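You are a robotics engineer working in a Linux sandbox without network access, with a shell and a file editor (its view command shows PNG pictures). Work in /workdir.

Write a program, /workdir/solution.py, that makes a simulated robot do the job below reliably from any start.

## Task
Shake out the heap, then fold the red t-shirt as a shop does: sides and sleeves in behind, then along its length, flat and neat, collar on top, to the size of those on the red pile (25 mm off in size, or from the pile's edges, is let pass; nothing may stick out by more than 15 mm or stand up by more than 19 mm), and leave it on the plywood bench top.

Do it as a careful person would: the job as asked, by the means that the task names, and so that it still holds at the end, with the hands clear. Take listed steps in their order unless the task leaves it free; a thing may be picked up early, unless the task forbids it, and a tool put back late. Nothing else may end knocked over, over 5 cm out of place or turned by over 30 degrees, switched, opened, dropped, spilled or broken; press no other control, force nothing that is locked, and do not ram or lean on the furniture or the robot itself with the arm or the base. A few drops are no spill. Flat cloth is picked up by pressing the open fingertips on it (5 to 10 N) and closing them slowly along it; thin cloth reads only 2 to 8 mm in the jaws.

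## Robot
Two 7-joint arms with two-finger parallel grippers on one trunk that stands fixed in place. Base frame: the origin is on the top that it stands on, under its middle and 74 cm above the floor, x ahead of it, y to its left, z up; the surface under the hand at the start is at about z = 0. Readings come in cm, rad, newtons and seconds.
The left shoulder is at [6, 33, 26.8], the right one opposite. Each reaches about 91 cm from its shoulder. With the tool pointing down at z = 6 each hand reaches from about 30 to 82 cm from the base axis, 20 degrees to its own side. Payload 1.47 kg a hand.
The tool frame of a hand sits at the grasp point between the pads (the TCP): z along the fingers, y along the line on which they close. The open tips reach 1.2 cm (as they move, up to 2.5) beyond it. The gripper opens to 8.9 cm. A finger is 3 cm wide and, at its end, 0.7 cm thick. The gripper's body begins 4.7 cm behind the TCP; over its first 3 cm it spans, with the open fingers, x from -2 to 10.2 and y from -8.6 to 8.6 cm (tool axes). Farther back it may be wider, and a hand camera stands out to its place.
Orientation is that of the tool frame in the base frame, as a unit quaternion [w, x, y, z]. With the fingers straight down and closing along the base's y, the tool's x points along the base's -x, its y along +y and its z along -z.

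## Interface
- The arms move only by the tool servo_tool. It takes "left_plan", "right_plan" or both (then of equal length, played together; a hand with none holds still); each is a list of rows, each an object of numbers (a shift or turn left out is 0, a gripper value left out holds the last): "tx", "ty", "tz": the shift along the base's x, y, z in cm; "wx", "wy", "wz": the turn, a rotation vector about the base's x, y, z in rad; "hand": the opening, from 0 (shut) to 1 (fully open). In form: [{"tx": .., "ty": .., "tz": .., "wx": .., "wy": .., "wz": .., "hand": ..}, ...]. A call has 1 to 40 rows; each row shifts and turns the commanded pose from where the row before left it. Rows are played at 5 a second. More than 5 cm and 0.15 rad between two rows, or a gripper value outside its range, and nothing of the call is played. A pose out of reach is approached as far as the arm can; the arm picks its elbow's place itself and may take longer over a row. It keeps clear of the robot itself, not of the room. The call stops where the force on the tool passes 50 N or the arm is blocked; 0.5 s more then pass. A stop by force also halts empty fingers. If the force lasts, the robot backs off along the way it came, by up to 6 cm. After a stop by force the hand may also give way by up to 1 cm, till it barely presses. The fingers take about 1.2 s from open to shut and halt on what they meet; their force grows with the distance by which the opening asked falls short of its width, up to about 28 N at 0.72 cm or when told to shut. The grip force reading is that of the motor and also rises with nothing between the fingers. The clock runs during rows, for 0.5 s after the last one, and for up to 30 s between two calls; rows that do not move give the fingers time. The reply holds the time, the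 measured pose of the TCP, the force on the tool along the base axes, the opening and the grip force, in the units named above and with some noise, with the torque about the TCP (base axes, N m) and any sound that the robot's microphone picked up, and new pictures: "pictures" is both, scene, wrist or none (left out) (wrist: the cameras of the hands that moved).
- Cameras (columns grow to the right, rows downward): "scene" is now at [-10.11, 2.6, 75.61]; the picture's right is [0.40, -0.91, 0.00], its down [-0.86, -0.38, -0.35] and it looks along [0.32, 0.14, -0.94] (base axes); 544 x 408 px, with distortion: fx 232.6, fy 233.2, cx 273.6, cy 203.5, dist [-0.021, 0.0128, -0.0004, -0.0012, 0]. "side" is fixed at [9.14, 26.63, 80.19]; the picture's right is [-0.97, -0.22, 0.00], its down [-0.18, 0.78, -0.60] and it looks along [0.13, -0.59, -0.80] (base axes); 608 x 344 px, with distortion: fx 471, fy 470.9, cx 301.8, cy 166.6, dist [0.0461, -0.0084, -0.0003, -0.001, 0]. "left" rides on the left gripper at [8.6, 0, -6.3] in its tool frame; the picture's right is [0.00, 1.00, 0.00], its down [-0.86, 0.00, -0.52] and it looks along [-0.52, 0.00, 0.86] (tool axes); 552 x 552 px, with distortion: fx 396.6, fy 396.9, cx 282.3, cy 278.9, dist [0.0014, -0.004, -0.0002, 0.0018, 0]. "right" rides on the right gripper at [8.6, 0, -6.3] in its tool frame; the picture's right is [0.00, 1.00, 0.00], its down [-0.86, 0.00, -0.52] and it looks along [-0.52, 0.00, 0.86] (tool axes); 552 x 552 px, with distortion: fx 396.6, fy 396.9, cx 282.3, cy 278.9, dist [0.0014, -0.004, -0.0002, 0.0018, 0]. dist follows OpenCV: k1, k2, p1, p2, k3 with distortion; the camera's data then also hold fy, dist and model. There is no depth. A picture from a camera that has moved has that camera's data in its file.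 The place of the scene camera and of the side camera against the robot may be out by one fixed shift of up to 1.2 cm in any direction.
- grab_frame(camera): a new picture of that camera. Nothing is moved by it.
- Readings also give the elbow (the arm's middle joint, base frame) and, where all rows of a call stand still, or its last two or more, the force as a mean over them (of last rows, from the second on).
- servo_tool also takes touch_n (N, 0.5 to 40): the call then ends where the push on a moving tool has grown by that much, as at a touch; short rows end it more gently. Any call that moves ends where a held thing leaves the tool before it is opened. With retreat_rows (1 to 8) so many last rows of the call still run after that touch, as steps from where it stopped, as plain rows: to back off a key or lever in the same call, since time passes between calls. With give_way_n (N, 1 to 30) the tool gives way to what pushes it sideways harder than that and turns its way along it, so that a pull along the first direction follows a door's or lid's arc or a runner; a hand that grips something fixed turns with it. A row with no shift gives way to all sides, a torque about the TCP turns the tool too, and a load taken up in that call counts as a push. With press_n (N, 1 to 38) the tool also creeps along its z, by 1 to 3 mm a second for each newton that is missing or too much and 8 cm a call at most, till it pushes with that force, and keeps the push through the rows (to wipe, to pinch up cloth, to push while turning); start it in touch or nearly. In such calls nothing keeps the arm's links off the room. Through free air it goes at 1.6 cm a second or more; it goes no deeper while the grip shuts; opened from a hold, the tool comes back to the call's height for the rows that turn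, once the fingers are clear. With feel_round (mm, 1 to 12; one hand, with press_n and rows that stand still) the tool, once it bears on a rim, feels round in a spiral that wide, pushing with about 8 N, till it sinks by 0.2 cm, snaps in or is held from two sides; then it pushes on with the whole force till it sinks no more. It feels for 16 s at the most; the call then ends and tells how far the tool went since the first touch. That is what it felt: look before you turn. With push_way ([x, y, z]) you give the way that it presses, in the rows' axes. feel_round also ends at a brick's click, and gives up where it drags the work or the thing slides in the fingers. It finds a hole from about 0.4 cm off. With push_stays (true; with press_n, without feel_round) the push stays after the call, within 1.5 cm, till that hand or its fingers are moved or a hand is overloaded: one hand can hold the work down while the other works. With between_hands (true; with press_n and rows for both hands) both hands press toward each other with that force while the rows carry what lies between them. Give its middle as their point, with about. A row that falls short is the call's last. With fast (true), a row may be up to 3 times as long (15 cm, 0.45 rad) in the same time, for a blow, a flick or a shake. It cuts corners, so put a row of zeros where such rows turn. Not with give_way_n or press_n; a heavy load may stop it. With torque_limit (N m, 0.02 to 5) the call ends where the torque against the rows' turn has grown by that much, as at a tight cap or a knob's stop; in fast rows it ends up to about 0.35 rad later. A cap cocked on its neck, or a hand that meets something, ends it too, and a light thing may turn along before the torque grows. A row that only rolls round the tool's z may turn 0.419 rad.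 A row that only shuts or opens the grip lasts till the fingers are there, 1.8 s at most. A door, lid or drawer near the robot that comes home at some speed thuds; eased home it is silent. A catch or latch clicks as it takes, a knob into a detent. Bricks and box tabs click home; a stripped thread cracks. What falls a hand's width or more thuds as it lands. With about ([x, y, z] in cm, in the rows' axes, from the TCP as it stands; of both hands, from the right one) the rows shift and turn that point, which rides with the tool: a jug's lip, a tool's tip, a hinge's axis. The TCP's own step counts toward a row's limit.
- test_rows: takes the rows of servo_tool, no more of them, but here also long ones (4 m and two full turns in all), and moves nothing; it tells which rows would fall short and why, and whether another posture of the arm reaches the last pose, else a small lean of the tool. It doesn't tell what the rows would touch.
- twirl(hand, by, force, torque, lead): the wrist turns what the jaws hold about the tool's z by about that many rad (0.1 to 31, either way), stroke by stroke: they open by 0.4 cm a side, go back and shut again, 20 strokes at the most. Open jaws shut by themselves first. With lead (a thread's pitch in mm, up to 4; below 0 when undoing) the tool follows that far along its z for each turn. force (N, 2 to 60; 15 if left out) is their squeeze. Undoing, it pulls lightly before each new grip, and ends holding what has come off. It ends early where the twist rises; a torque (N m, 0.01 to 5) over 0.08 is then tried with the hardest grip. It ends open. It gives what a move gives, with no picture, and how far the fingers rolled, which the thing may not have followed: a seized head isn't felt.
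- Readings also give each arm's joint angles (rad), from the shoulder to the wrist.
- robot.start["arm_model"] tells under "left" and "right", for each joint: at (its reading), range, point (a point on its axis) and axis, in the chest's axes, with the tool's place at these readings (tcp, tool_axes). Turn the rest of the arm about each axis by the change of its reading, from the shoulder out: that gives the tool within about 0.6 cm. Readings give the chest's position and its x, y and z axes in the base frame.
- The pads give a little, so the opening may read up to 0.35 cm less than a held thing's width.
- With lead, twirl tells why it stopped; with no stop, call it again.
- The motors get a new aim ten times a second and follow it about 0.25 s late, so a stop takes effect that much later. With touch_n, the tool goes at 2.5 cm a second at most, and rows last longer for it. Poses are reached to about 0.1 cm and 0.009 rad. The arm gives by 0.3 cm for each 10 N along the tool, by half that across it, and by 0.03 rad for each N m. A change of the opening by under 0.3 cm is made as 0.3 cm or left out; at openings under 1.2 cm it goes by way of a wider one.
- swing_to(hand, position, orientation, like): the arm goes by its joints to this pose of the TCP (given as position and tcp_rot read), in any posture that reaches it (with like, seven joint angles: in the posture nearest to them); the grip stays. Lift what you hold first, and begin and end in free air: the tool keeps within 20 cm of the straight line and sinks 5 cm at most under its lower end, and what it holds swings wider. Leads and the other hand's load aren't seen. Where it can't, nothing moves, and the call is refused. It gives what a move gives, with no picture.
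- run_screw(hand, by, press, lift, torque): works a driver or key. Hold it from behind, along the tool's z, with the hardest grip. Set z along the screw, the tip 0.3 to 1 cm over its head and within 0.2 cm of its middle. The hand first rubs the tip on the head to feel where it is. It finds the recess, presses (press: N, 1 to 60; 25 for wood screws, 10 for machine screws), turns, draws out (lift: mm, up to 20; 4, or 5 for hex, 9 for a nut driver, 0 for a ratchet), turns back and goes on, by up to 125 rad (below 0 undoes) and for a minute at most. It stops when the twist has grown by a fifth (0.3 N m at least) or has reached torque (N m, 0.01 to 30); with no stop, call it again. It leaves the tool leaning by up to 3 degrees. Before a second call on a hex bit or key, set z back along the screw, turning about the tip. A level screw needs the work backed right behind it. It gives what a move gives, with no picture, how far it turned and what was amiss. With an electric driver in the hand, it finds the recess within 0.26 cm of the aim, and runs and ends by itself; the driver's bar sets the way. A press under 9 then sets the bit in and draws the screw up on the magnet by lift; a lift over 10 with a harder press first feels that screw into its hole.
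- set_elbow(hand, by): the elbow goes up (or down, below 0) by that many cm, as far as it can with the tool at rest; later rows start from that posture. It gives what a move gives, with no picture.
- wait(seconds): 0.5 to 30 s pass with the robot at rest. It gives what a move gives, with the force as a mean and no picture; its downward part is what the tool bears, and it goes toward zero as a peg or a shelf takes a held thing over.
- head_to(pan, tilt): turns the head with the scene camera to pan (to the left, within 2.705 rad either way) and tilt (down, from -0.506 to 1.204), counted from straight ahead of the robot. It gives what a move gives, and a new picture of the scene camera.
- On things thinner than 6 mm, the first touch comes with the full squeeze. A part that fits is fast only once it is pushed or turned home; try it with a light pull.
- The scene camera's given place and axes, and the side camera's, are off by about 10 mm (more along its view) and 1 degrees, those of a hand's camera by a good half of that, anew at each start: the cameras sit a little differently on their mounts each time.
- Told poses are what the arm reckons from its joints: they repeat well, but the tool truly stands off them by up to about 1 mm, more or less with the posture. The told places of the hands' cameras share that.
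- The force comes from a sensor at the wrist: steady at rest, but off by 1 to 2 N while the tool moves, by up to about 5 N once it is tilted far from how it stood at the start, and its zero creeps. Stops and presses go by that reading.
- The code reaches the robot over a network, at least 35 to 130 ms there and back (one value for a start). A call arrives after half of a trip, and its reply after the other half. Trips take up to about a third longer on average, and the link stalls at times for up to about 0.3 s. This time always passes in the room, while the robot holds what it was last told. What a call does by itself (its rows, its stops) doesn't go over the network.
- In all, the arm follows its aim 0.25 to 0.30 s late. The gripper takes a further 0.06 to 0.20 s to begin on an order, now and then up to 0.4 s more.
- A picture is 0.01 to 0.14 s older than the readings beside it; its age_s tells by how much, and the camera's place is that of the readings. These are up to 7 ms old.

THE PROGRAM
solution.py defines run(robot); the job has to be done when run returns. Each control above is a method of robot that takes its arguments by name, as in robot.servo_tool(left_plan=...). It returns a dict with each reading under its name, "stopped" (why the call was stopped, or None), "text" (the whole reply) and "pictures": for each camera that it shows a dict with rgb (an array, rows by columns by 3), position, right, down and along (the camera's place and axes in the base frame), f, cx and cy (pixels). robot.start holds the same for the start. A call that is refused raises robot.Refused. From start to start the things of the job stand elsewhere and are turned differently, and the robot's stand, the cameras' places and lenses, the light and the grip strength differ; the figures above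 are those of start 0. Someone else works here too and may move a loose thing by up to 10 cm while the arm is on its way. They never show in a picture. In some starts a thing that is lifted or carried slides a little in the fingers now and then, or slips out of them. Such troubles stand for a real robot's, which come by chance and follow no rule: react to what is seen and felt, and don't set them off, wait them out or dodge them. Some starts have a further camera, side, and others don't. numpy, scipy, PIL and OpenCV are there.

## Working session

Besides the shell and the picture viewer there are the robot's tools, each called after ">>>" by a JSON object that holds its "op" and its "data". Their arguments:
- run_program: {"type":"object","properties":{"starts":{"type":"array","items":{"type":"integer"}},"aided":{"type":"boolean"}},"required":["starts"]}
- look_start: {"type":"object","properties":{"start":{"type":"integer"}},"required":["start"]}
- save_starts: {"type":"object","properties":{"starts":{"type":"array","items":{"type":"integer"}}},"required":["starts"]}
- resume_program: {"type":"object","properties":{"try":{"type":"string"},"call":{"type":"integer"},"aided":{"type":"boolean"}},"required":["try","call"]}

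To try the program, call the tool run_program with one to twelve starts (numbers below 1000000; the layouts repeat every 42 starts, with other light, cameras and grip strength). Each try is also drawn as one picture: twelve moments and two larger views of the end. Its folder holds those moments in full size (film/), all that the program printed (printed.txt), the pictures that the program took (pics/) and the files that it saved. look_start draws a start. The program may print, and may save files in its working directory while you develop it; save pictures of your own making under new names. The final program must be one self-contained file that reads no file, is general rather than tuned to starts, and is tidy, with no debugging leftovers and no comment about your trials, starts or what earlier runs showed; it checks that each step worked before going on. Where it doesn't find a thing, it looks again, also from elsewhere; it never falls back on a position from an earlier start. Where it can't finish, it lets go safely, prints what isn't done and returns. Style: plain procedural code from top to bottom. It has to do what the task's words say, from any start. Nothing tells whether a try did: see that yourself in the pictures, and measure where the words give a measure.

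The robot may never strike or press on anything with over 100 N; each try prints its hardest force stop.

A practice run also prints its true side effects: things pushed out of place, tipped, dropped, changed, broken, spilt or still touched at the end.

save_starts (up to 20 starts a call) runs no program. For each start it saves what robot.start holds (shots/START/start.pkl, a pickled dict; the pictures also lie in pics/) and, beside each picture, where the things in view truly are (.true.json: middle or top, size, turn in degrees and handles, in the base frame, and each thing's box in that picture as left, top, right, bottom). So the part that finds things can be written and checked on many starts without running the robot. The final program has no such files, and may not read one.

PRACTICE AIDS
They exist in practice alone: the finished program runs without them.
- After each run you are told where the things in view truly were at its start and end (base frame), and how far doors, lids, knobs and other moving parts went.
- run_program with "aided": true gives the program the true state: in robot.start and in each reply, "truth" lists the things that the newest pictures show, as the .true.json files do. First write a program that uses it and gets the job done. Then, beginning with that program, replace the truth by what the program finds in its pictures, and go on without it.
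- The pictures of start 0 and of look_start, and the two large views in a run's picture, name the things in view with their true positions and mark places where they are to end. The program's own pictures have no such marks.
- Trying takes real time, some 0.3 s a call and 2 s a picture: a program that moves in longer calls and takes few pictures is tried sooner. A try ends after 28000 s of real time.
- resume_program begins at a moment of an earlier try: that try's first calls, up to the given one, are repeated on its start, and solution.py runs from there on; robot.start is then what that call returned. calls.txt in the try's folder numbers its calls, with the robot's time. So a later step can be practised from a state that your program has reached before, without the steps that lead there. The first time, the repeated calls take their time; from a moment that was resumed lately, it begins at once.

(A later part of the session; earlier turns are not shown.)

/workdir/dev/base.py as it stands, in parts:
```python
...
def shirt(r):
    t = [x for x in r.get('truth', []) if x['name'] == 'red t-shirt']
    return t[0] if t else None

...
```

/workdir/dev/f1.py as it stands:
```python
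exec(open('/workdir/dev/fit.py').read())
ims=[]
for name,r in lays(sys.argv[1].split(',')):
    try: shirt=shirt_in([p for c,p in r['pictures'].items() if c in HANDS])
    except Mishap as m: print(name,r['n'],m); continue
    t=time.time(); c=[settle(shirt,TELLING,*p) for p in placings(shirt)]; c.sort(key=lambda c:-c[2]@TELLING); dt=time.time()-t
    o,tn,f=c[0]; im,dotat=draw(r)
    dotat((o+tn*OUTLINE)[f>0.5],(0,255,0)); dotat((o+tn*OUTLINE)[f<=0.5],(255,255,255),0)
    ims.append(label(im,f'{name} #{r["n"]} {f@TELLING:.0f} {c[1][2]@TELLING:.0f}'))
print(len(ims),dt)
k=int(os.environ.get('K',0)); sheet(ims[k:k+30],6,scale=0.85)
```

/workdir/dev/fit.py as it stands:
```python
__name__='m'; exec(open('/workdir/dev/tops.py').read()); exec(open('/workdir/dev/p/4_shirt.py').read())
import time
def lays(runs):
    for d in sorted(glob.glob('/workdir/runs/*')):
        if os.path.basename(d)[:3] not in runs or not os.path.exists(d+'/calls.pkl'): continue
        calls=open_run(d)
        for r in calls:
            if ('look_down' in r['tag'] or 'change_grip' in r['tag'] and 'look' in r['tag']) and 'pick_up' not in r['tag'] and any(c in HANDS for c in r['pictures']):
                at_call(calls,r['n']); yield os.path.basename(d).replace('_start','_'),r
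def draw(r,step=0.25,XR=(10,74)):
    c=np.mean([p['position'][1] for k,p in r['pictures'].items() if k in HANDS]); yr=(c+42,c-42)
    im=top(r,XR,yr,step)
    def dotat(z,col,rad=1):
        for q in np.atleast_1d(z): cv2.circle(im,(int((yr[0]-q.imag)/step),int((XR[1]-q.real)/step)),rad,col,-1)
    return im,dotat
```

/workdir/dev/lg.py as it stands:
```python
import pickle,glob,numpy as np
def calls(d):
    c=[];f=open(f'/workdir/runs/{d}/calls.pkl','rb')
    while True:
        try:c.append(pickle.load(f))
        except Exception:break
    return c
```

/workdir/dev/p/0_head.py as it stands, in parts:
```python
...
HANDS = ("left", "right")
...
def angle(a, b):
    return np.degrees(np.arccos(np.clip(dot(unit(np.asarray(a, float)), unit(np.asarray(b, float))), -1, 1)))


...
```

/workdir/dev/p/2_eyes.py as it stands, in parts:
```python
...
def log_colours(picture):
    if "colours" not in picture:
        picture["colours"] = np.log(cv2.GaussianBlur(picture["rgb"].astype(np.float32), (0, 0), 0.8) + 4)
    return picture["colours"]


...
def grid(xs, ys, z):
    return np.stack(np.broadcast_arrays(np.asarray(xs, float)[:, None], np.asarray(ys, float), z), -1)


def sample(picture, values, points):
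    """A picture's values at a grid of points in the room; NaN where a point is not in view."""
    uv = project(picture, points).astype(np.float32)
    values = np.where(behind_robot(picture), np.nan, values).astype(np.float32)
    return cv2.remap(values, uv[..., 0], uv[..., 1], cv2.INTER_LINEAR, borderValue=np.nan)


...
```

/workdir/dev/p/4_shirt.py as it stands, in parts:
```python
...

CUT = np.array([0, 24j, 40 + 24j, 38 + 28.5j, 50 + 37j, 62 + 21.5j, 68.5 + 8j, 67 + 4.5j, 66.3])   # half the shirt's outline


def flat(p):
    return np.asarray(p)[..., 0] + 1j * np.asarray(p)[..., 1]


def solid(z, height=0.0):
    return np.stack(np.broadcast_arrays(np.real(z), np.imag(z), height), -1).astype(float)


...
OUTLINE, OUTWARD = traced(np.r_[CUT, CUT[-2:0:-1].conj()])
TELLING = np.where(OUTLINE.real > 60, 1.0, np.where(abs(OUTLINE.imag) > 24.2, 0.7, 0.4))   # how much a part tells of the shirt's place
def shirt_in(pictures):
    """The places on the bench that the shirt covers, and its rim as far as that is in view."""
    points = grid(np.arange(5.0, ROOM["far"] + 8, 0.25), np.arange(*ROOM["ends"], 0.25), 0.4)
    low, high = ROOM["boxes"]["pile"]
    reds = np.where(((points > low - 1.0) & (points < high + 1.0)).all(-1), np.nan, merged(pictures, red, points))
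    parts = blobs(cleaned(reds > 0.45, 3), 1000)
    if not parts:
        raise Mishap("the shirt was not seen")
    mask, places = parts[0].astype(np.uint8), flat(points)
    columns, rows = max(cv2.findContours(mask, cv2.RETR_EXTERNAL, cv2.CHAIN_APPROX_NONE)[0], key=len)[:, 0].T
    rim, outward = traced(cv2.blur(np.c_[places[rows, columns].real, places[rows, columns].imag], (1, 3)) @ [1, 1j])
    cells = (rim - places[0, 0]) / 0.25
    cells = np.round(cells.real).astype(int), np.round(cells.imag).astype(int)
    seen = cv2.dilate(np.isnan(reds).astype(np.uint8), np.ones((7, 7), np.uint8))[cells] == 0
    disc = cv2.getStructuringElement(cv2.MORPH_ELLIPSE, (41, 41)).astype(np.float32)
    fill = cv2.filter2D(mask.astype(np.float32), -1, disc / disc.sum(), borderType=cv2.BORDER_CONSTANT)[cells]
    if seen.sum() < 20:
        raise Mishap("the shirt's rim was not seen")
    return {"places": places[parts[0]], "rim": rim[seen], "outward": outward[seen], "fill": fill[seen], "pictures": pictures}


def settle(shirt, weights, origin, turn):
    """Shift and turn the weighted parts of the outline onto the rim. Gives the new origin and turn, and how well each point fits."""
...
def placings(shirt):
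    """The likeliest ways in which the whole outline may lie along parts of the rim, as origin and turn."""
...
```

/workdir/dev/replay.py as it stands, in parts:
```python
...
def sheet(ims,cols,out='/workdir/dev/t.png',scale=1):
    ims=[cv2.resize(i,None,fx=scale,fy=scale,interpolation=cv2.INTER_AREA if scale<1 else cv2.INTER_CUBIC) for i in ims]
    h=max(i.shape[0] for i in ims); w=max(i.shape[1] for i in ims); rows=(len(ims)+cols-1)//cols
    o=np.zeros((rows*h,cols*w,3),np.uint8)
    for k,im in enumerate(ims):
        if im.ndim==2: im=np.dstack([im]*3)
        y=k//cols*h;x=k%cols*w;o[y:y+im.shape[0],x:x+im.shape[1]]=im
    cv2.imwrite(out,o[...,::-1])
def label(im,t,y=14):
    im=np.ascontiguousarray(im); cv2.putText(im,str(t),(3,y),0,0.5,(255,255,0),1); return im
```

View /workdir/dev/t.png

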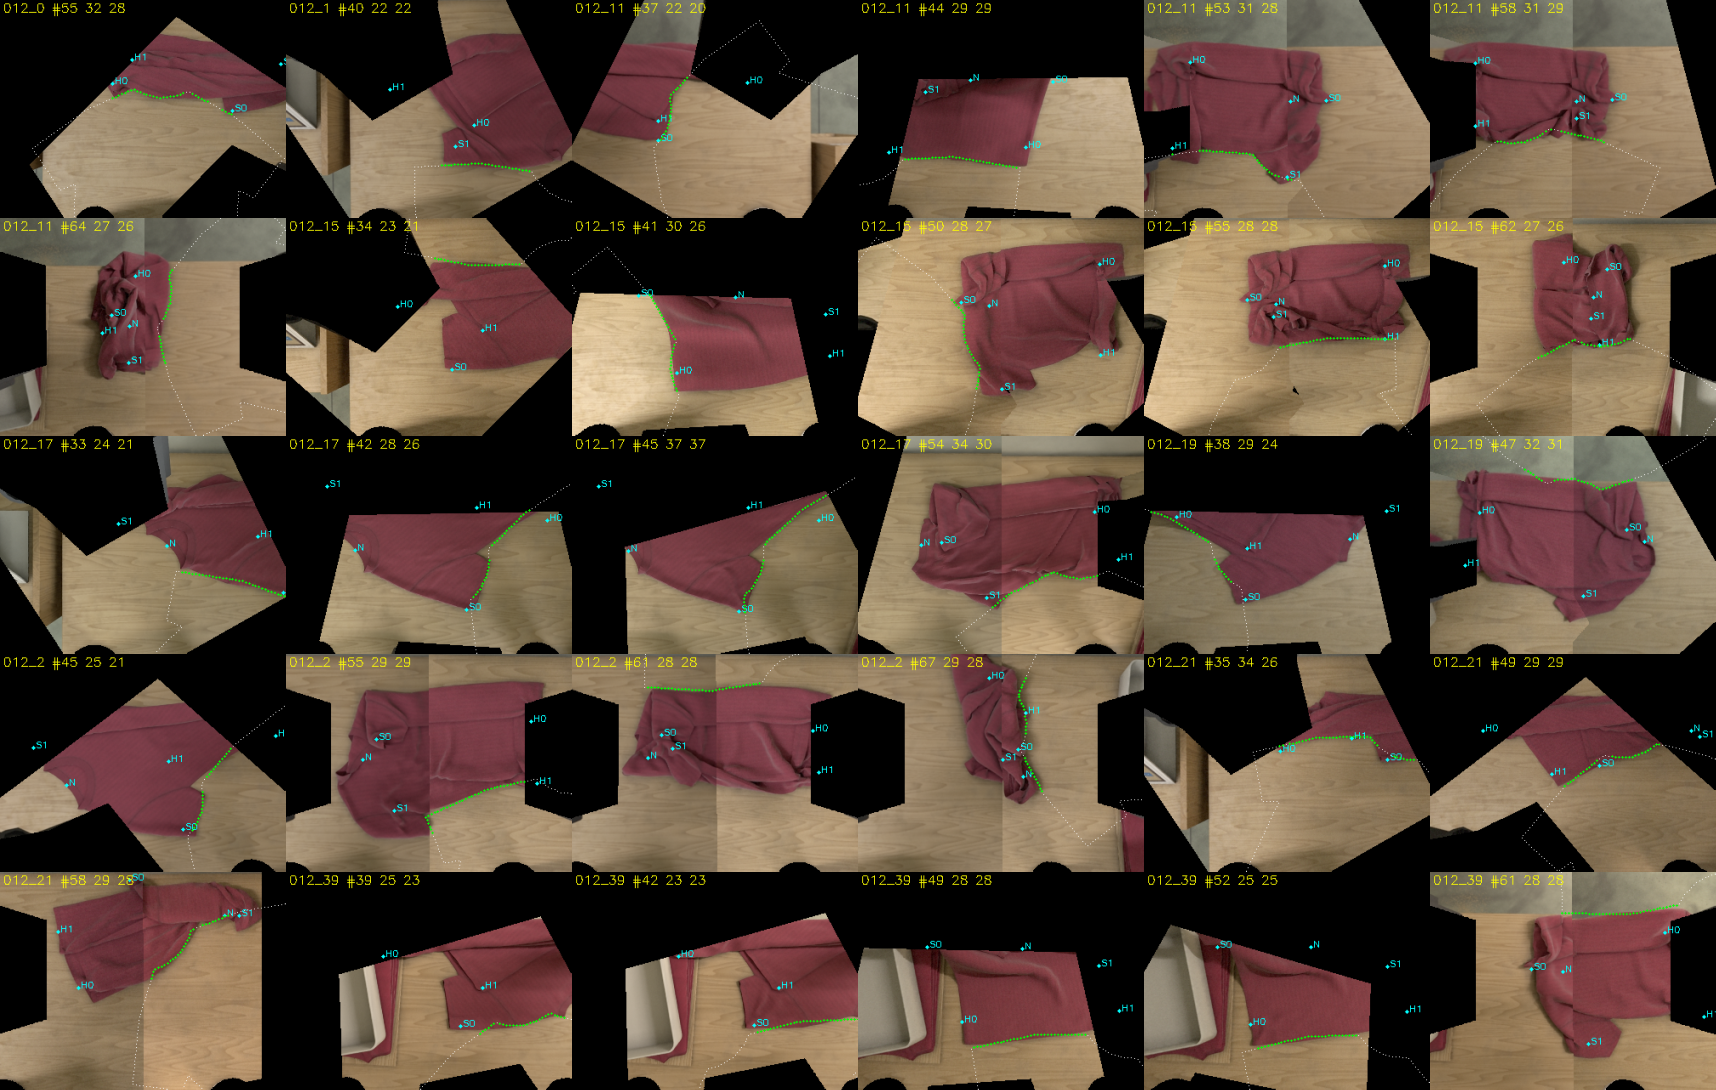

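```bash
cd /workdir; sed -i 's/key=len)\[:, 0\].T$/key=len)[::-1, 0].T/' dev/p/4_shirt.py; grep -n 'key=len' dev/p/4_shirt.py; export OPENBLAS_NUM_THREADS=1; python3 dev/f1.py 012
```

```text
39:    columns, rows = max(cv2.findContours(mask, cv2.RETR_EXTERNAL, cv2.CHAIN_APPROX_NONE)[0], key=len)[::-1, 0].T
36 0.02633213996887207
```

View /workdir/dev/t.png

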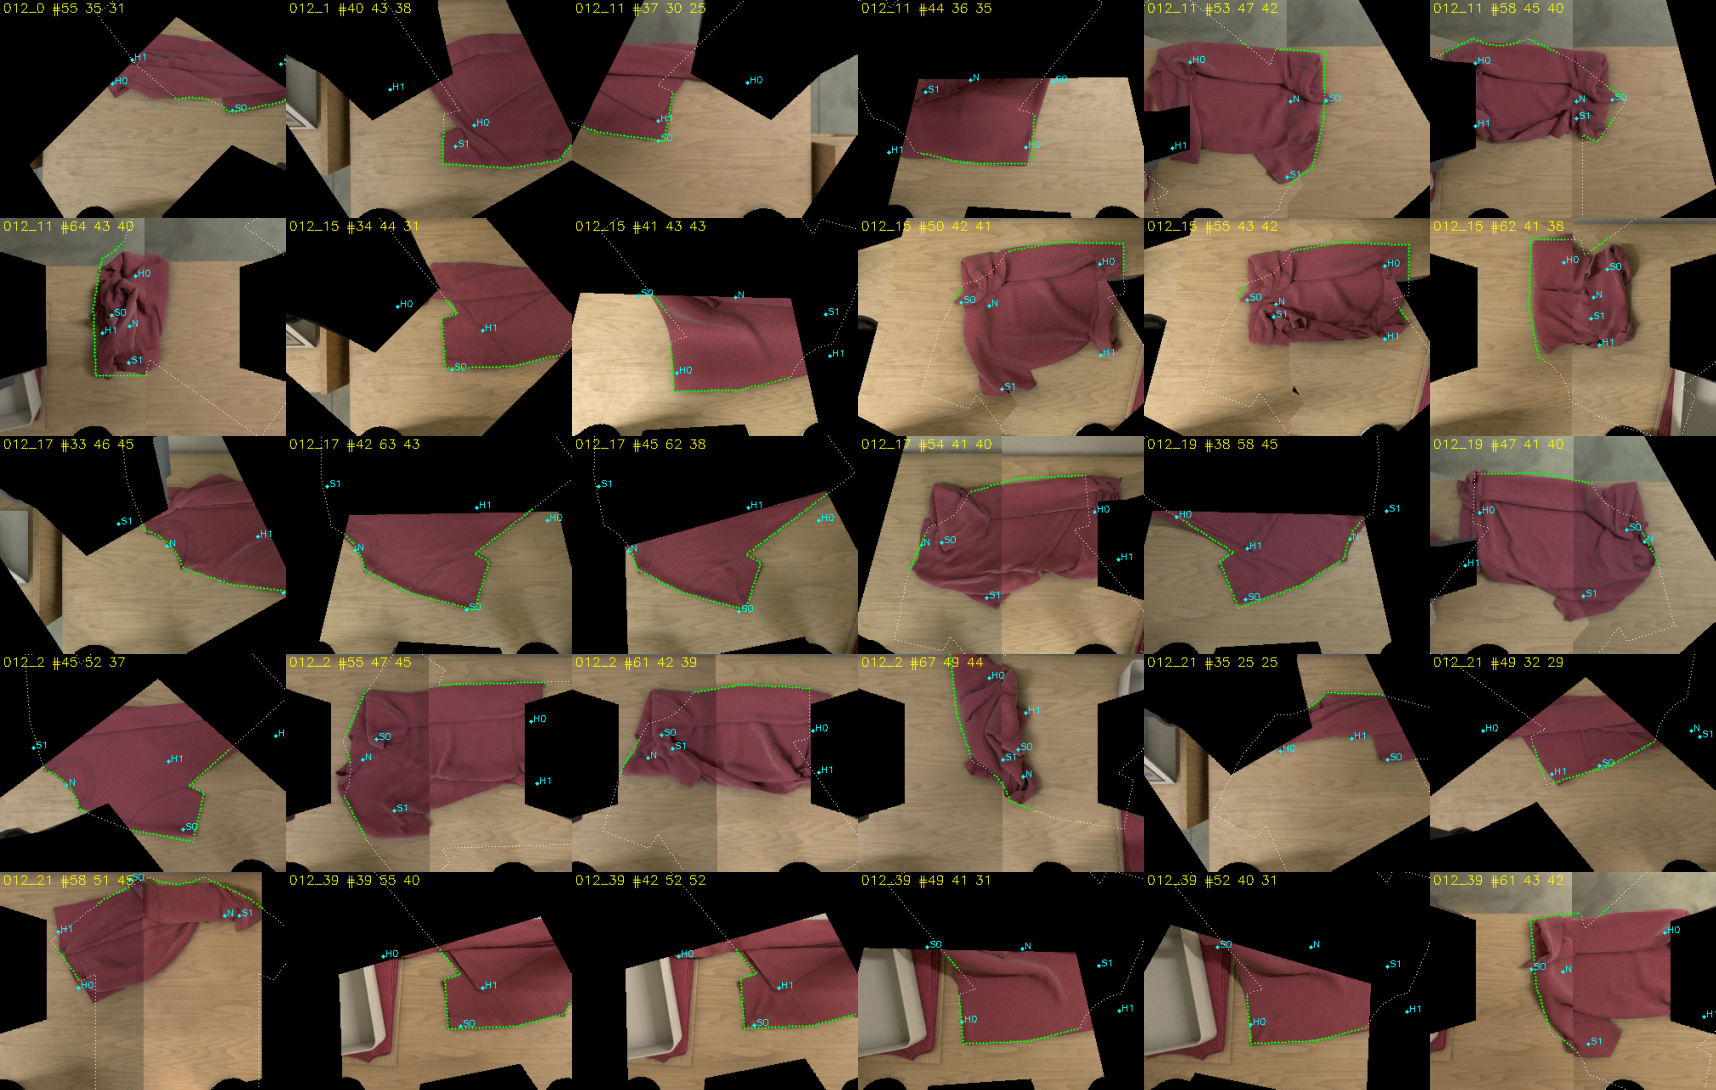

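```bash
cd /workdir; cat > dev/f2.py <<'E'
exec(open('/workdir/dev/fit.py').read())
ims=[]; res=[]
for name,r in lays(sys.argv[1].split(',')):
    try: shirt=shirt_in([p for c,p in r['pictures'].items() if c in HANDS])
    except Exception as m: print(name,r['n'],m); continue
    c=[settle(shirt,TELLING,*p) for p in placings(shirt)]; c.sort(key=lambda c:-c[2]@TELLING)
    o,tn,f=c[0]
    if not r['T'] or abs(o+66*tn-flat(r['T']['neck']))>4 or f@TELLING<44: continue
    T=r['T']; oc=np.array(T['own_corners']); 
    # face from the side that the matched sleeve is
    s=np.sign((f*OUTLINE.imag*(abs(OUTLINE.imag)>24)).sum()); S=o+tn*(50+37j*s); k=np.argmin(abs(flat(oc[2:])-S))
    front=(k==0)==(s<0)
    w=flat(grid(np.arange(74,30,-0.14),np.arange(40,-40,-0.14)*s,0)); pts=solid(o+tn*w,0.4)
    p=min(shirt['pictures'],key=lambda p:abs(flat(p['position'])-o-60*tn))
    im=np.nan_to_num(np.dstack([sample(p,p['rgb'][...,k].astype(np.float32),pts) for k in range(3)]))[:,:420]
    im=np.clip(im*170/np.median(im[60:160,200:300,0]+1),0,255).astype(np.uint8).copy()
    for q in OUTLINE: cv2.circle(im,(int((40-q.imag)/.14),int((74-q.real)/.14)),0,(0,255,0),-1)
    ims.append(label(im,f'{name} #{r["n"]} {f@TELLING:.0f} {c[1][2]@TELLING:.0f} {"front" if front else "back"}'))
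print(len(ims)); sheet(ims[:16],4)
E
export OPENBLAS_NUM_THREADS=1; python3 dev/f2.py 009,010,011,012 2>&1 | tail -5
```

```text
010_11 37 the shirt was not seen
010_11 47 the shirt was not seen
010_11 57 the shirt was not seen
010_39 46 the shirt was not seen
15
```

View /workdir/dev/t.png

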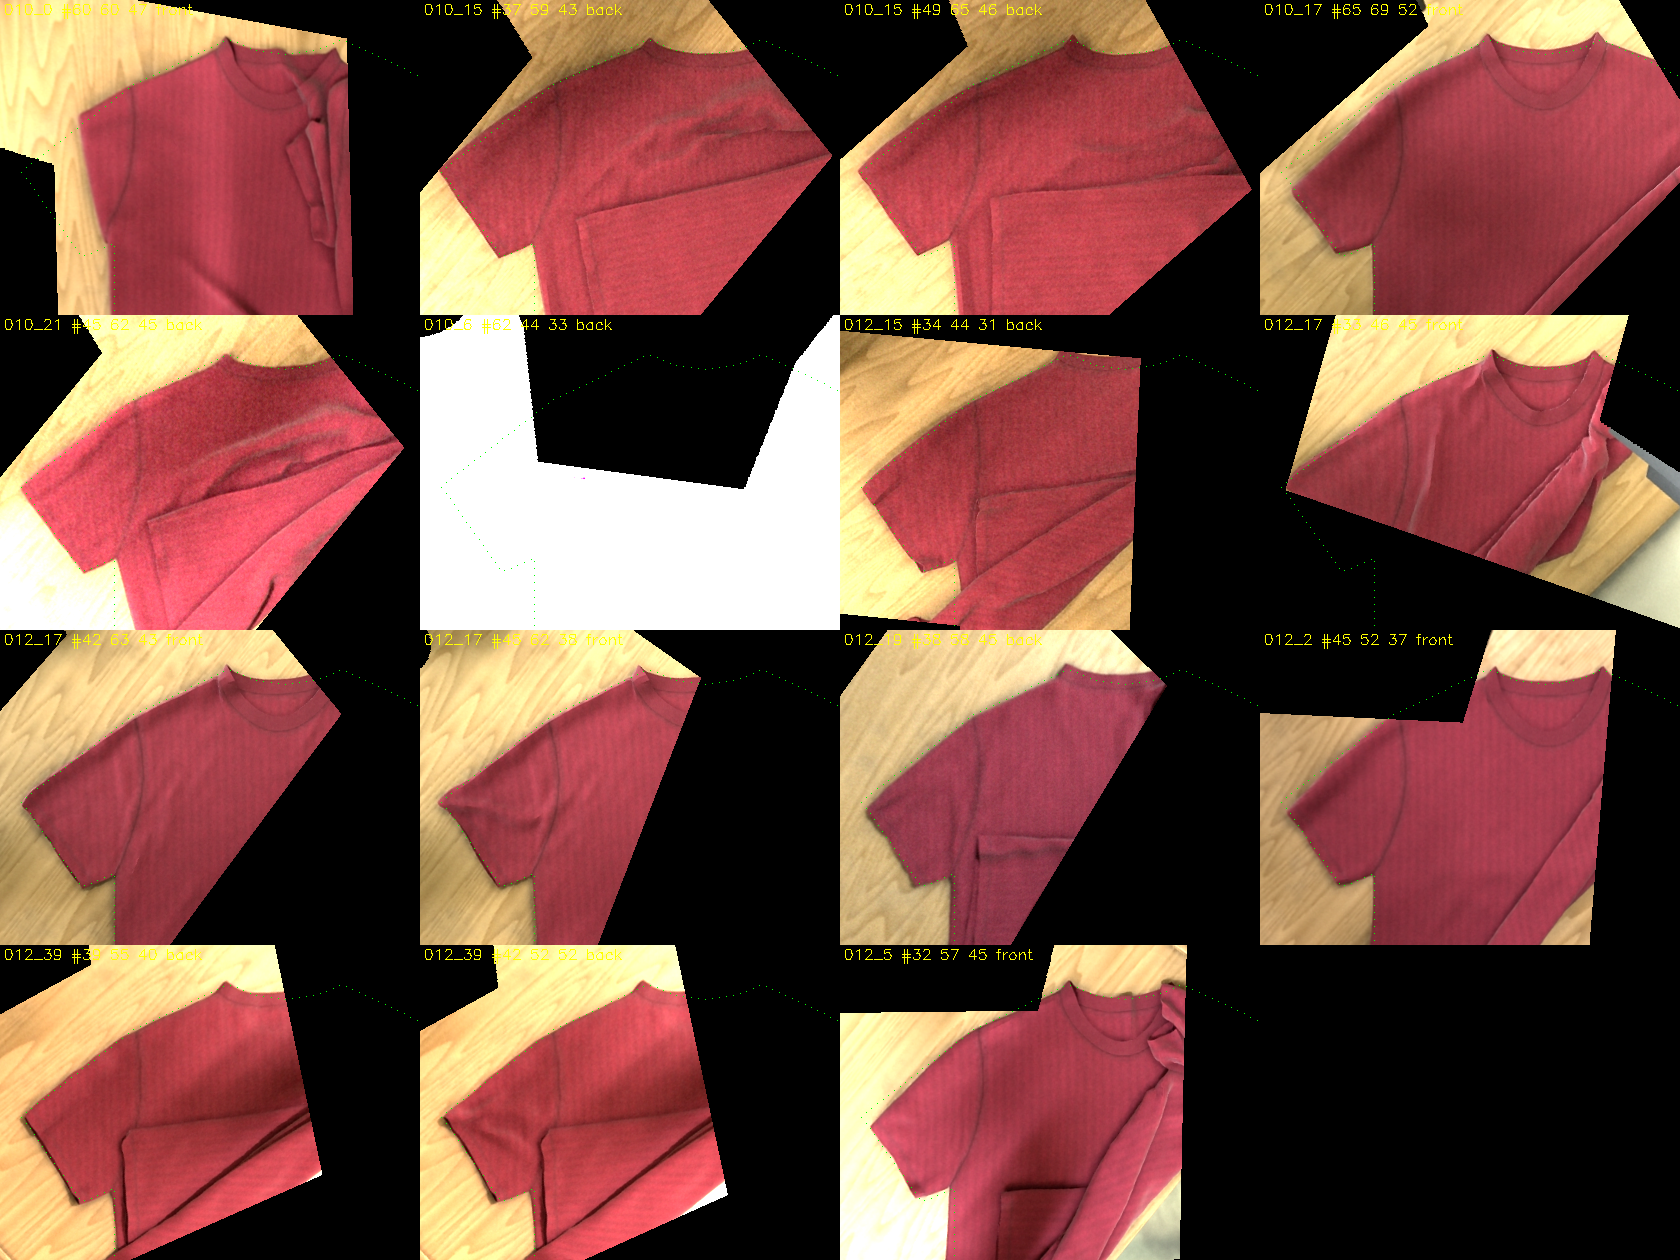

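```bash
cd /workdir; cat > dev/f3.py <<'E'
exec(open('/workdir/dev/fit.py').read())
import pickle
out=[]
for name,r in lays(['009','010','011','012']):
    try: shirt=shirt_in([p for c,p in r['pictures'].items() if c in HANDS])
    except Exception as m: continue
    c=[settle(shirt,TELLING,*p) for p in placings(shirt)]; c.sort(key=lambda c:-c[2]@TELLING)
    for rank,(o,tn,f) in enumerate(c[:3]):
        if not r['T']: continue
        true=abs(o+66*tn-flat(r['T']['neck']))<4 and f@TELLING>=44
        oc=np.array(r['T']['own_corners'])
        s=np.sign((f*OUTLINE.imag*(abs(OUTLINE.imag)>8)).sum()); S=o+tn*(50+37j*s); k=np.argmin(abs(flat(oc[2:])-S)); front=(k==0)==(s<0)
        w=flat(grid(np.arange(30,74,0.1),np.arange(-12,40,0.1)*s,0)); pts=solid(o+tn*w,0.4)
        L=[sample(p,log_colours(p)[...,0],pts) for p in shirt['pictures']]
        out.append(dict(name=name,n=r['n'],true=true,front=front,L=np.array(L,np.float16),f=f,s=s,rank=rank))
pickle.dump(out,open('/tmp/faces.pkl','wb')); print(len(out))
E
export OPENBLAS_NUM_THREADS=1; python3 dev/f3.py; cat > dev/f4.py <<'E'
import pickle,numpy as np,cv2
D=pickle.load(open('/tmp/faces.pkl','rb')); ims=[]
for fr in (True,False):
    A=[]
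    for d in D:
        if d['true'] and d['front']==fr:
            for L in d['L'].astype(np.float32):
                A.append(cv2.GaussianBlur(L,(0,0),1)-cv2.blur(L,(15,15)))
    m=np.nanmedian(A,0); im=np.clip(128+np.nan_to_num(m)*1500,0,255).astype(np.uint8)[::-1]
    im=cv2.resize(np.dstack([im]*3),None,fx=1.6,fy=1.6)
    for u in range(30,74,2):
        for v in range(-12,40,2): cv2.circle(im,(int((v+12)*16),int((74-u)*16)),2 if u%10==0 and v%10==0 else 1,(0,0,255),-1)
    ims.append(im)
cv2.imwrite('/workdir/dev/t.png',np.hstack(ims))
E
python3 dev/f4.py 2>/dev/null
```

```text
192
```

View /workdir/dev/t.png

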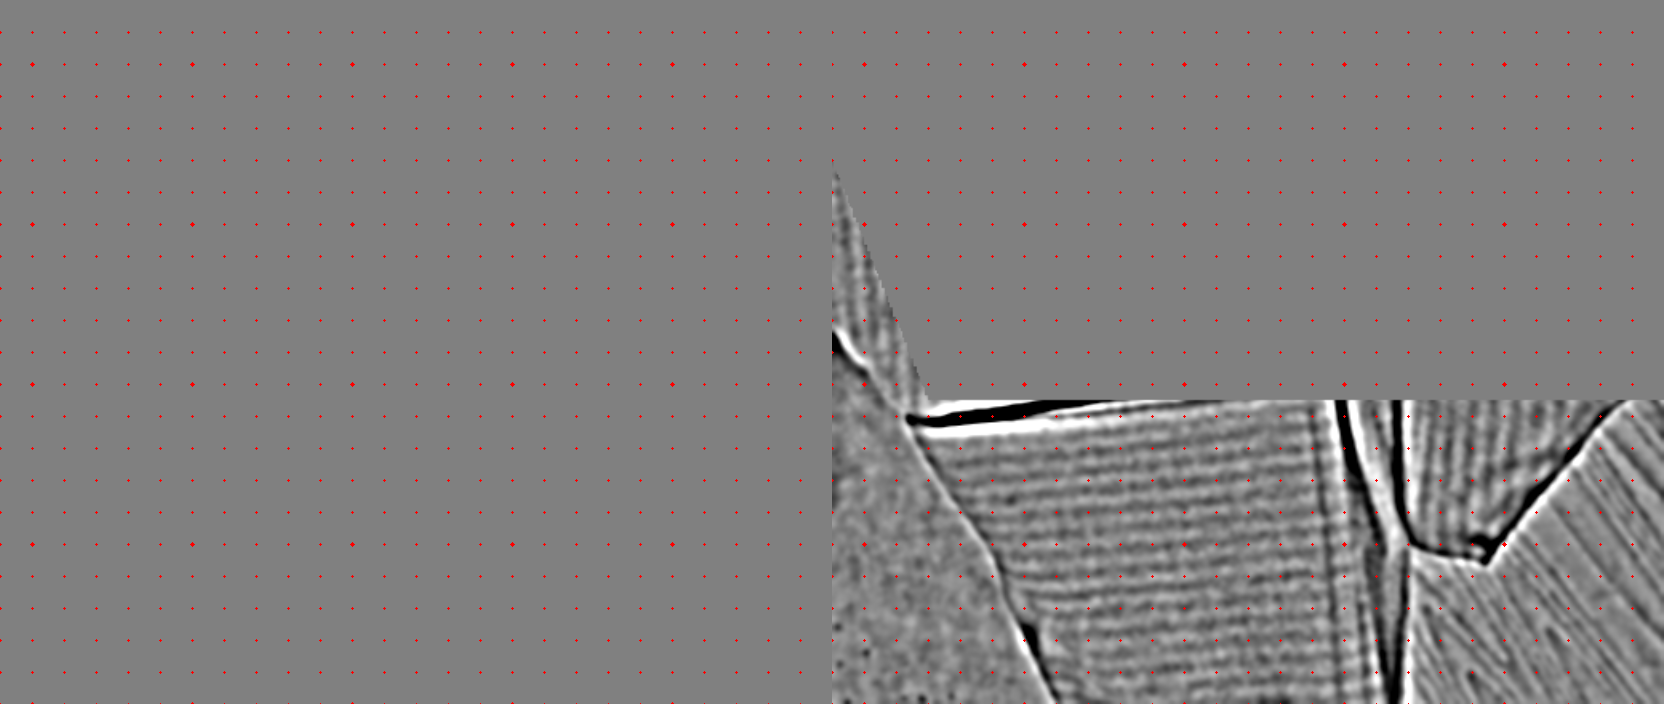

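```bash
cd /workdir; sed -i 's/cv2.blur(L,(15,15))/cv2.GaussianBlur(L,(15,15),5)/; s/fx=1.6,fy=1.6/fx=1.2,fy=1.2/; s/\*16)/*12)/g' dev/f4.py; python3 dev/f4.py 2>/dev/null
```

```text
(no output)
```

View /workdir/dev/t.png

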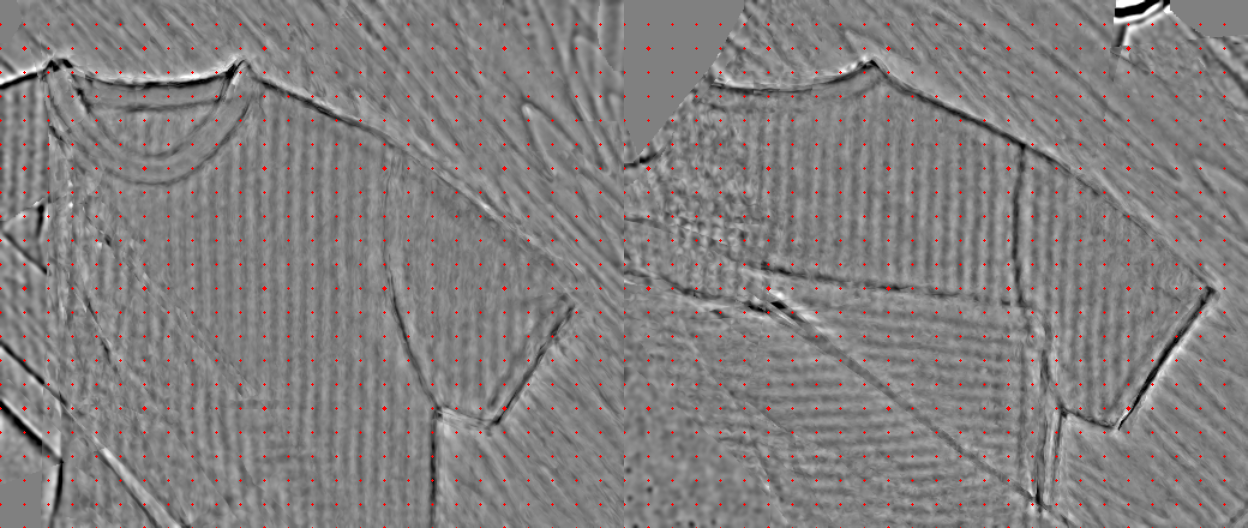

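```bash
cd /workdir; python3 - <<'E'
s=open('dev/p/4_shirt.py').read()
s=s.replace("CUT = np.array([0, 24j, 40 + 24j, 38 + 28.5j, 50 + 37j, 62 + 21.5j, 68.5 + 8j, 67 + 4.5j, 66.3])   # half the shirt's outline\n",
"""CUT = np.array([0, 24.2j, 40 + 24.3j, 38.2 + 28.8j, 50 + 37j, 62 + 21.4j, 67.2 + 10j, 68.7 + 8.2j, 67.1 + 5.5j, 66.4])   # half the outline
FRONT_NECK = np.array([[58.7 - 1j, 58.9 + 2j, 60.25 + 4.7j, 63.2 + 7.6j], [60.9 - 1j, 61.1 + 1.7j, 62.1 + 3.8j, 64.2 + 5.7j]])
SLEEVE_SEAM = np.array([[60.5 + 21j, 56 + 20.5j, 50 + 20.8j, 44.5 + 22.3j]])
""")
s+='''

def seam_depth(shirt, origin, turn, side, seams):
    """How much darker the cloth is along seams of one side than close beside them, in percent."""
    lines = np.array([np.interp(np.linspace(0, 3, 25), range(4), seam.real + 1j * side * seam.imag) for seam in seams])
    beside = 0.5j * np.exp(1j * np.angle(np.gradient(lines, axis=1))).ravel()
    shifts = flat(grid(np.arange(-0.9, 1.0, 0.15), np.arange(-0.9, 1.0, 0.15), 0)).reshape(-1, 1)
    depths = [0.0]
    for picture in shirt["pictures"]:
        left, on, right = (sample(picture, log_colours(picture)[..., 0], solid(origin + turn * (lines.ravel() + shifts + k * beside), 0.4)) for k in (-1, 0, 1))
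        dips = np.nan_to_num(100 * (np.minimum(left, right) - on), nan=-1.0)
        depths.append(np.median(dips, axis=1).max())
    return max(depths)
'''
open('dev/p/4_shirt.py','w').write(s)
E
cat > dev/f3.py <<'E'
exec(open('/workdir/dev/fit.py').read())
F=[]
for name,r in lays(['009','010','011','012']):
    try: shirt=shirt_in([p for c,p in r['pictures'].items() if c in HANDS])
    except Exception as m: continue
    c=[settle(shirt,TELLING,*p) for p in placings(shirt)]; c.sort(key=lambda c:-c[2]@TELLING)
    for rank,(o,tn,f) in enumerate(c):
        if not r['T']: continue
        true=abs(o+66*tn-flat(r['T']['neck']))<4 and f@TELLING>=40
        oc=np.array(r['T']['own_corners'])
        s=np.sign((f*OUTLINE.imag*(abs(OUTLINE.imag)>8)).sum()); S=o+tn*(50+37j*s); k=np.argmin(abs(flat(oc[2:])-S)); front=(k==0)==(s<0)
        part=(OUTLINE.real>58)&(s*OUTLINE.imag>0)
        o2,t2,f2=settle(shirt,1.0*((OUTLINE.real>30)&(s*OUTLINE.imag>-7))*TELLING,o,tn)
        v=f@TELLING,f2[part].mean(),seam_depth(shirt,o2,t2,s,SLEEVE_SEAM),seam_depth(shirt,o2,t2,s,FRONT_NECK)
        if true: print(name,r['n'],rank,'front' if front else 'back ',np.round(v,2).tolist())
        else: F.append((np.round(v,2).tolist(),name,r['n']))
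print(len(F))
for k in (0,2,3): print(*sorted([f for f in F if f[0][1]>0.7],key=lambda f:-f[0][k])[:6],sep='\n'); print()
E
export OPENBLAS_NUM_THREADS=1; python3 dev/f3.py
```

```text
010_0 60 0 front [72.39, 0.99, 8.44, 3.4]
010_15 37 0 back  [62.28, 1.0, 7.34, 0.0]
010_15 49 0 back  [70.98, 0.99, 7.12, 0.0]
010_17 65 0 front [78.82, 0.99, 8.97, 4.43]
010_21 45 0 back  [64.74, 1.0, 7.44, 0.0]
010_6 38 0 front [47.82, 0.0, 0.0, 0.0]
010_6 62 0 back  [53.32, 0.08, 0.0, 0.0]
012_1 40 0 front [43.46, 0.92, 0.0, 0.0]
012_15 34 0 back  [45.12, 0.68, 8.14, 0.0]
012_17 33 0 front [46.74, 1.0, 11.3, 5.13]
012_17 42 0 front [70.0, 0.99, 12.28, 4.88]
012_17 45 0 front [70.51, 0.94, 7.15, 0.06]
012_19 38 0 back  [64.83, 0.98, 7.44, 0.0]
012_2 45 0 front [56.67, 0.54, 10.33, 3.26]
012_2 61 2 back  [40.45, 0.51, 0.0, 0.0]
012_39 39 0 back  [58.38, 1.0, 6.58, 0.0]
012_39 42 0 back  [54.74, 0.91, 6.48, 0.0]
012_5 32 0 front [61.51, 0.86, 10.11, 8.38]
012_5 42 0 back  [45.1, 0.49, 0.73, 0.0]
012_5 47 0 back  [48.89, 0.58, 0.0, 0.0]
364
([53.59, 0.82, 0.19, 0.0], '010_17', 65)
([51.07, 0.9, 2.44, 0.0], '012_39', 61)
([49.07, 0.78, 0.0, 0.0], '012_2', 67)
([48.76, 0.97, 0.0, 0.0], '012_19', 47)
([48.21, 0.72, 0.0, 0.0], '010_21', 52)
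([47.5, 0.73, 0.0, 0.0], '012_2', 55)

([38.7, 0.98, 7.44, 0.0], '012_19', 38)
([34.19, 0.74, 4.98, 0.24], '010_0', 53)
([38.49, 0.72, 4.04, 0.0], '012_5', 32)
([44.06, 0.78, 3.29, 0.0], '012_17', 33)
([44.91, 0.83, 2.67, 0.42], '010_17', 65)
([51.07, 0.9, 2.44, 0.0], '012_39', 61)

([39.25, 0.73, 0.09, 1.41], '012_19', 47)
([31.77, 0.87, 0.0, 0.43], '010_6', 62)
([44.91, 0.83, 2.67, 0.42], '010_17', 65)
([45.19, 0.73, 0.0, 0.32], '012_15', 41)
([34.19, 0.74, 4.98, 0.24], '010_0', 53)
([34.31, 0.71, 0.0, 0.15], '012_39', 66)
```

```bash
cd /workdir/dev; python3 - <<'E'
from lg import *
import os
for d in sorted(glob.glob('/workdir/runs/01[012]*')):
    d=os.path.basename(d)
    try: c=calls(d)
    except: continue
    for i,r in enumerate(c):
        if 'pinch' in r['tag'] and i>0:
            for h in ('left','right'):
                w0=c[i-1].get(h+'_grip_width'); w=r.get(h+'_grip_width')
                if w0 and w is not None and w0>3 and w<3 and (r[h+'_grasp_force']<15 or w<0.15):
                    print(d,r['n'],h[0],'dt %.1f'%(r['clock']-c[i-1]['clock']),'z',r[h+'_position'][2],'F',r[h+'_wrist_force'][2],[(q.get(h+'_grip_width'),q.get(h+'_grasp_force')) for q in c[i:i+4]],r['tag'][:34])
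E
python3 - <<'E'
import sys; sys.path.insert(0,'/workdir/dev')
from lg import *
c=calls('012_start21'); print(c[25]['text']); print(c[25]['args'])
E
```

```text
010_start0 62 r dt 8.6 z 2.69 F 6.9 [(0.77, 3.6), (0.72, 3.4)] 8rows pinch<take_near_corner
010_start11 23 r dt 3.5 z 2.69 F 6.3 [(0.0, 21.5), (0.0, 22.2), (3.5, 0.1), (3.5, 0.1)] 8rows pinch<pick_up
010_start15 39 l dt 8.2 z 2.94 F 6.8 [(0.53, 3.5), (0.48, 3.2), (8.89, 0.1), (8.89, 0.1)] 8rows pinch<take_near_corner
010_start17 67 l dt 8.1 z 2.87 F 7.0 [(0.87, 3.2), (0.52, 19.5), (0.52, 20.2), (0.52, 20.2)] 8rows pinch<take_near_corner
010_start21 23 r dt 8.7 z 2.91 F 7.5 [(0.65, 12.4), (0.47, 27.7), (0.47, 28.0), (0.47, 28.1)] 8rows pinch<pick_up
010_start21 54 r dt 8.2 z 2.9 F 6.9 [(0.76, 3.2), (0.36, 24.8), (0.4, 25.9), (0.36, 25.5)] 8rows pinch<take_near_corner
010_start23 23 r dt 8.0 z 3.22 F 6.9 [(0.65, 10.6), (0.48, 22.1), (0.48, 22.8), (0.48, 21.9)] 8rows pinch<pick_up
010_start39 23 r dt 8.2 z 3.04 F 5.6 [(0.64, 13.8), (0.52, 27.6), (0.52, 28.1), (0.52, 27.7)] 8rows pinch<pick_up
010_start6 40 l dt 12.7 z 2.89 F 6.4 [(0.84, 2.6), (0.24, 14.5), (0.24, 15.0), (0.24, 14.3)] 8rows pinch<take_near_corner
010_start6 64 l dt 2.1 z 5.94 F 0.3 [(2.76, 0.1), (2.76, 0.1)] 8rows pinch<take_near_corner
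012_start0 25 l dt 6.2 z 3.07 F 7.0 [(0.6, 12.7), (0.43, 28.8), (0.43, 28.1), (0.43, 27.8)] 4rows pinch<take_corner<take_lowes
012_start0 58 l dt 6.3 z 3.02 F 7.1 [(0.79, 9.9), (0.77, 9.1), (0.79, 9.8), (0.79, 10.1)] 4rows pinch<take_corner<change_gri
012_start1 42 l dt 2.7 z 3.19 F 5.7 [(0.64, 12.5), (0.59, 12.7), (0.64, 12.4), (0.59, 12.4)] 4rows pinch<take_corner<change_gri
012_start11 21 r dt 2.4 z 2.68 F 7.4 [(0.0, 22.1), (0.0, 21.9), (3.5, 0.0), (3.5, 0.0)] 4rows pinch<pick_up<take_side
012_start11 26 l dt 6.2 z 3.18 F 7.1 [(0.68, 11.2), (0.42, 26.9), (0.42, 27.6), (0.42, 26.5)] 4rows pinch<pick_up<take_side
012_start15 25 l dt 6.3 z 3.02 F 6.7 [(0.59, 10.0), (0.48, 26.3), (0.48, 25.9), (0.48, 25.7)] 4rows pinch<take_corner<take_lowes
012_start17 37 l dt 3.1 z 3.05 F 7.3 [(0.52, 14.6), (0.49, 14.1), (0.52, 14.4), (0.52, 14.3)] 4rows pinch<take_corner<take_lowes
012_start17 44 l dt 6.3 z 2.72 F 7.6 [(0.49, 6.9), (3.48, 0.1), (4.47, 0.0), (0.43, 14.2)] 4rows pinch<take_corner<change_gri
012_start17 47 l dt 2.6 z 2.72 F 7.2 [(0.43, 14.2), (0.43, 14.2), (0.43, 14.1), (0.43, 14.1)] 4rows pinch<take_corner<change_gri
012_start17 56 r dt 6.3 z 2.93 F 6.7 [(0.55, 4.1), (0.55, 3.6)] 4rows pinch<take_near_side<fold_ne
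012_start19 24 r dt 6.3 z 2.72 F 6.9 [(0.47, 5.3), (3.46, 0.0), (4.57, 0.2), (0.47, 5.0)] 4rows pinch<take_corner<take_lowes
012_start19 27 r dt 6.2 z 2.7 F 6.7 [(0.47, 5.0), (3.46, 0.1), (4.43, 0.1), (0.36, 28.0)] 4rows pinch<take_corner<take_lowes
012_start2 28 r dt 2.3 z 12.07 F -0.1 [(0.0, 22.7), (0.0, 22.7), (3.48, 0.2), (3.48, 0.0)] 4rows pinch<pick_up<take_side
012_start2 58 l dt 6.3 z 3.1 F 6.7 [(0.6, 12.1), (0.53, 27.6), (0.53, 27.8), (3.53, 0.1)] 4rows pinch<take_near_side<fold_ne
012_start2 63 r dt 6.3 z 2.89 F 7.1 [(0.29, 10.6), (0.24, 10.3), (0.24, 10.5), (0.24, 10.8)] 4rows pinch<fold_length
012_start21 30 r dt 6.3 z 3.04 F 6.9 [(0.72, 11.1), (0.68, 10.3), (0.72, 10.7), (0.68, 9.6)] 4rows pinch<take_corner<take_lowes
012_start23 21 r dt 3.0 z 3.23 F 7.0 [(0.59, 12.8), (0.44, 22.0), (0.44, 21.8), (0.44, 22.1)] 4rows pinch<pick_up<take_side
012_start23 24 l dt 6.2 z 2.9 F 7.0 [(0.27, 5.1), (3.55, 0.1), (4.56, 0.1), (0.41, 21.6)] 4rows pinch<take_corner<take_lowes
012_start23 30 r dt 2.0 z 14.92 F 0.2 [(0.0, 11.9), (3.49, 0.1), (4.49, 0.1), (0.0, 12.3)] 4rows pinch<take_corner<take_lowes
012_start23 33 r dt 2.2 z 2.72 F 9.9 [(0.0, 12.3), (3.49, 0.0), (3.49, 0.0), (3.49, 0.1)] 4rows pinch<take_corner<take_lowes
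012_start23 45 l dt 6.2 z 2.92 F 7.1 [(0.77, 11.8), (0.68, 10.5), (0.68, 10.1), (0.68, 10.5)] 4rows pinch<take_corner<take_lowes
012_start39 41 l dt 6.2 z 2.97 F 8.6 [(0.52, 4.2), (3.52, 0.1), (4.52, 0.0), (0.44, 17.5)] 4rows pinch<take_corner<change_gri
012_start39 51 r dt 6.3 z 2.91 F 6.7 [(0.52, 7.1), (3.52, 0.0), (4.52, 0.1), (0.44, 28.1)] 4rows pinch<take_corner<change_gri
012_start6 28 r dt 6.3 z 3.08 F 6.4 [(0.63, 7.1), (3.51, 0.0), (4.53, 0.0), (0.0, 17.7)] 4rows pinch<take_corner<take_lowes
012_start6 31 r dt 2.2 z 11.15 F 0.1 [(0.0, 17.7), (3.48, 0.1), (4.47, 0.1), (0.0, 16.9)] 4rows pinch<take_corner<take_lowes
012_start6 34 r dt 2.1 z 11.5 F 0.3 [(0.0, 16.9), (0.0, 16.4), (3.48, 0.1), (4.47, 0.1)] 4rows pinch<take_corner<take_lowes
012_start6 45 l dt 2.9 z 3.14 F 7.2 [(0.63, 11.6), (0.48, 20.5), (0.48, 21.3), (0.48, 21.0)] 4rows pinch<take_corner<take_lowes
012_start6 52 r dt 2.7 z 3.65 F 7.1 [(0.72, 13.5), (0.81, 14.7), (0.75, 14.3), (0.72, 13.0)] 4rows pinch<take_corner<take_lowes
clock: 71.2
left_position: [28.47, -4.45, 2.65]
left_tcp_rot: [0.001, 0.906, -0.424, 0.003]
left_wrist_force: [0.5, -0.9, 5.9]
left_mean force: [0.25, -0.41, 5.75]
left_wrist_torque: [-0.01, 0.03, -0.01]
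left_grip_width: 0.43
left_grasp_force: 27.8
left_joint angles: [0.436, 0.319, 0.569, 2.368, -0.351, 0.52, 0.41]
left_elbow: [17.0, 24.82, 53.2]
right_position: [56.0, -34.13, 36.11]
right_tcp_rot: [0.0, 1.0, 0.002, -0.002]
right_wrist_force: [-0.3, 0.7, -0.7]
right_mean force: [-0.24, 0.76, -0.55]
right_wrist_torque: [-0.09, -0.05, 0.06]
right_grip_width: 0.58
right_grasp_force: 20.0
right_joint angles: [0.122, 0.091, -0.155, 1.552, 0.014, 1.506, -0.035]
right_elbow: [13.8, -32.8, 55.48]
left joints allow a turn about the tool's z of: [4.014, -3.665]
chest position: [-0.02, 0.01, 26.8]
chest axes: [[1.0, 0.0, 0.0], [0.0, 1.0, 0.0], [0.0, 0.0, 1.0]]
head pan, tilt: [-0.058, 0.798]
{'left_plan': [{'tx': 0.0, 'ty': 0.0, 'tz': 0.0, 'wx': 0.0, 'wy': 0.0, 'wz': 0.0}, {'tx': 0.0, 'ty': 0.0, 'tz': 0.0, 'wx': 0.0, 'wy': 0.0, 'wz': 0.0}, {'tx': 0.0, 'ty': 0.0, 'tz': 0.0, 'wx': 0.0, 'wy': 0.0, 'wz': 0.0, 'hand': 0.0}, {'tx': 0.0, 'ty': 0.0, 'tz': 0.0, 'wx': 0.0, 'wy': 0.0, 'wz': 0.0}], 'press_n': 7.0, 'push_way': [0, 0, -1], 'fast': False, 'pictures': 'both'}
```

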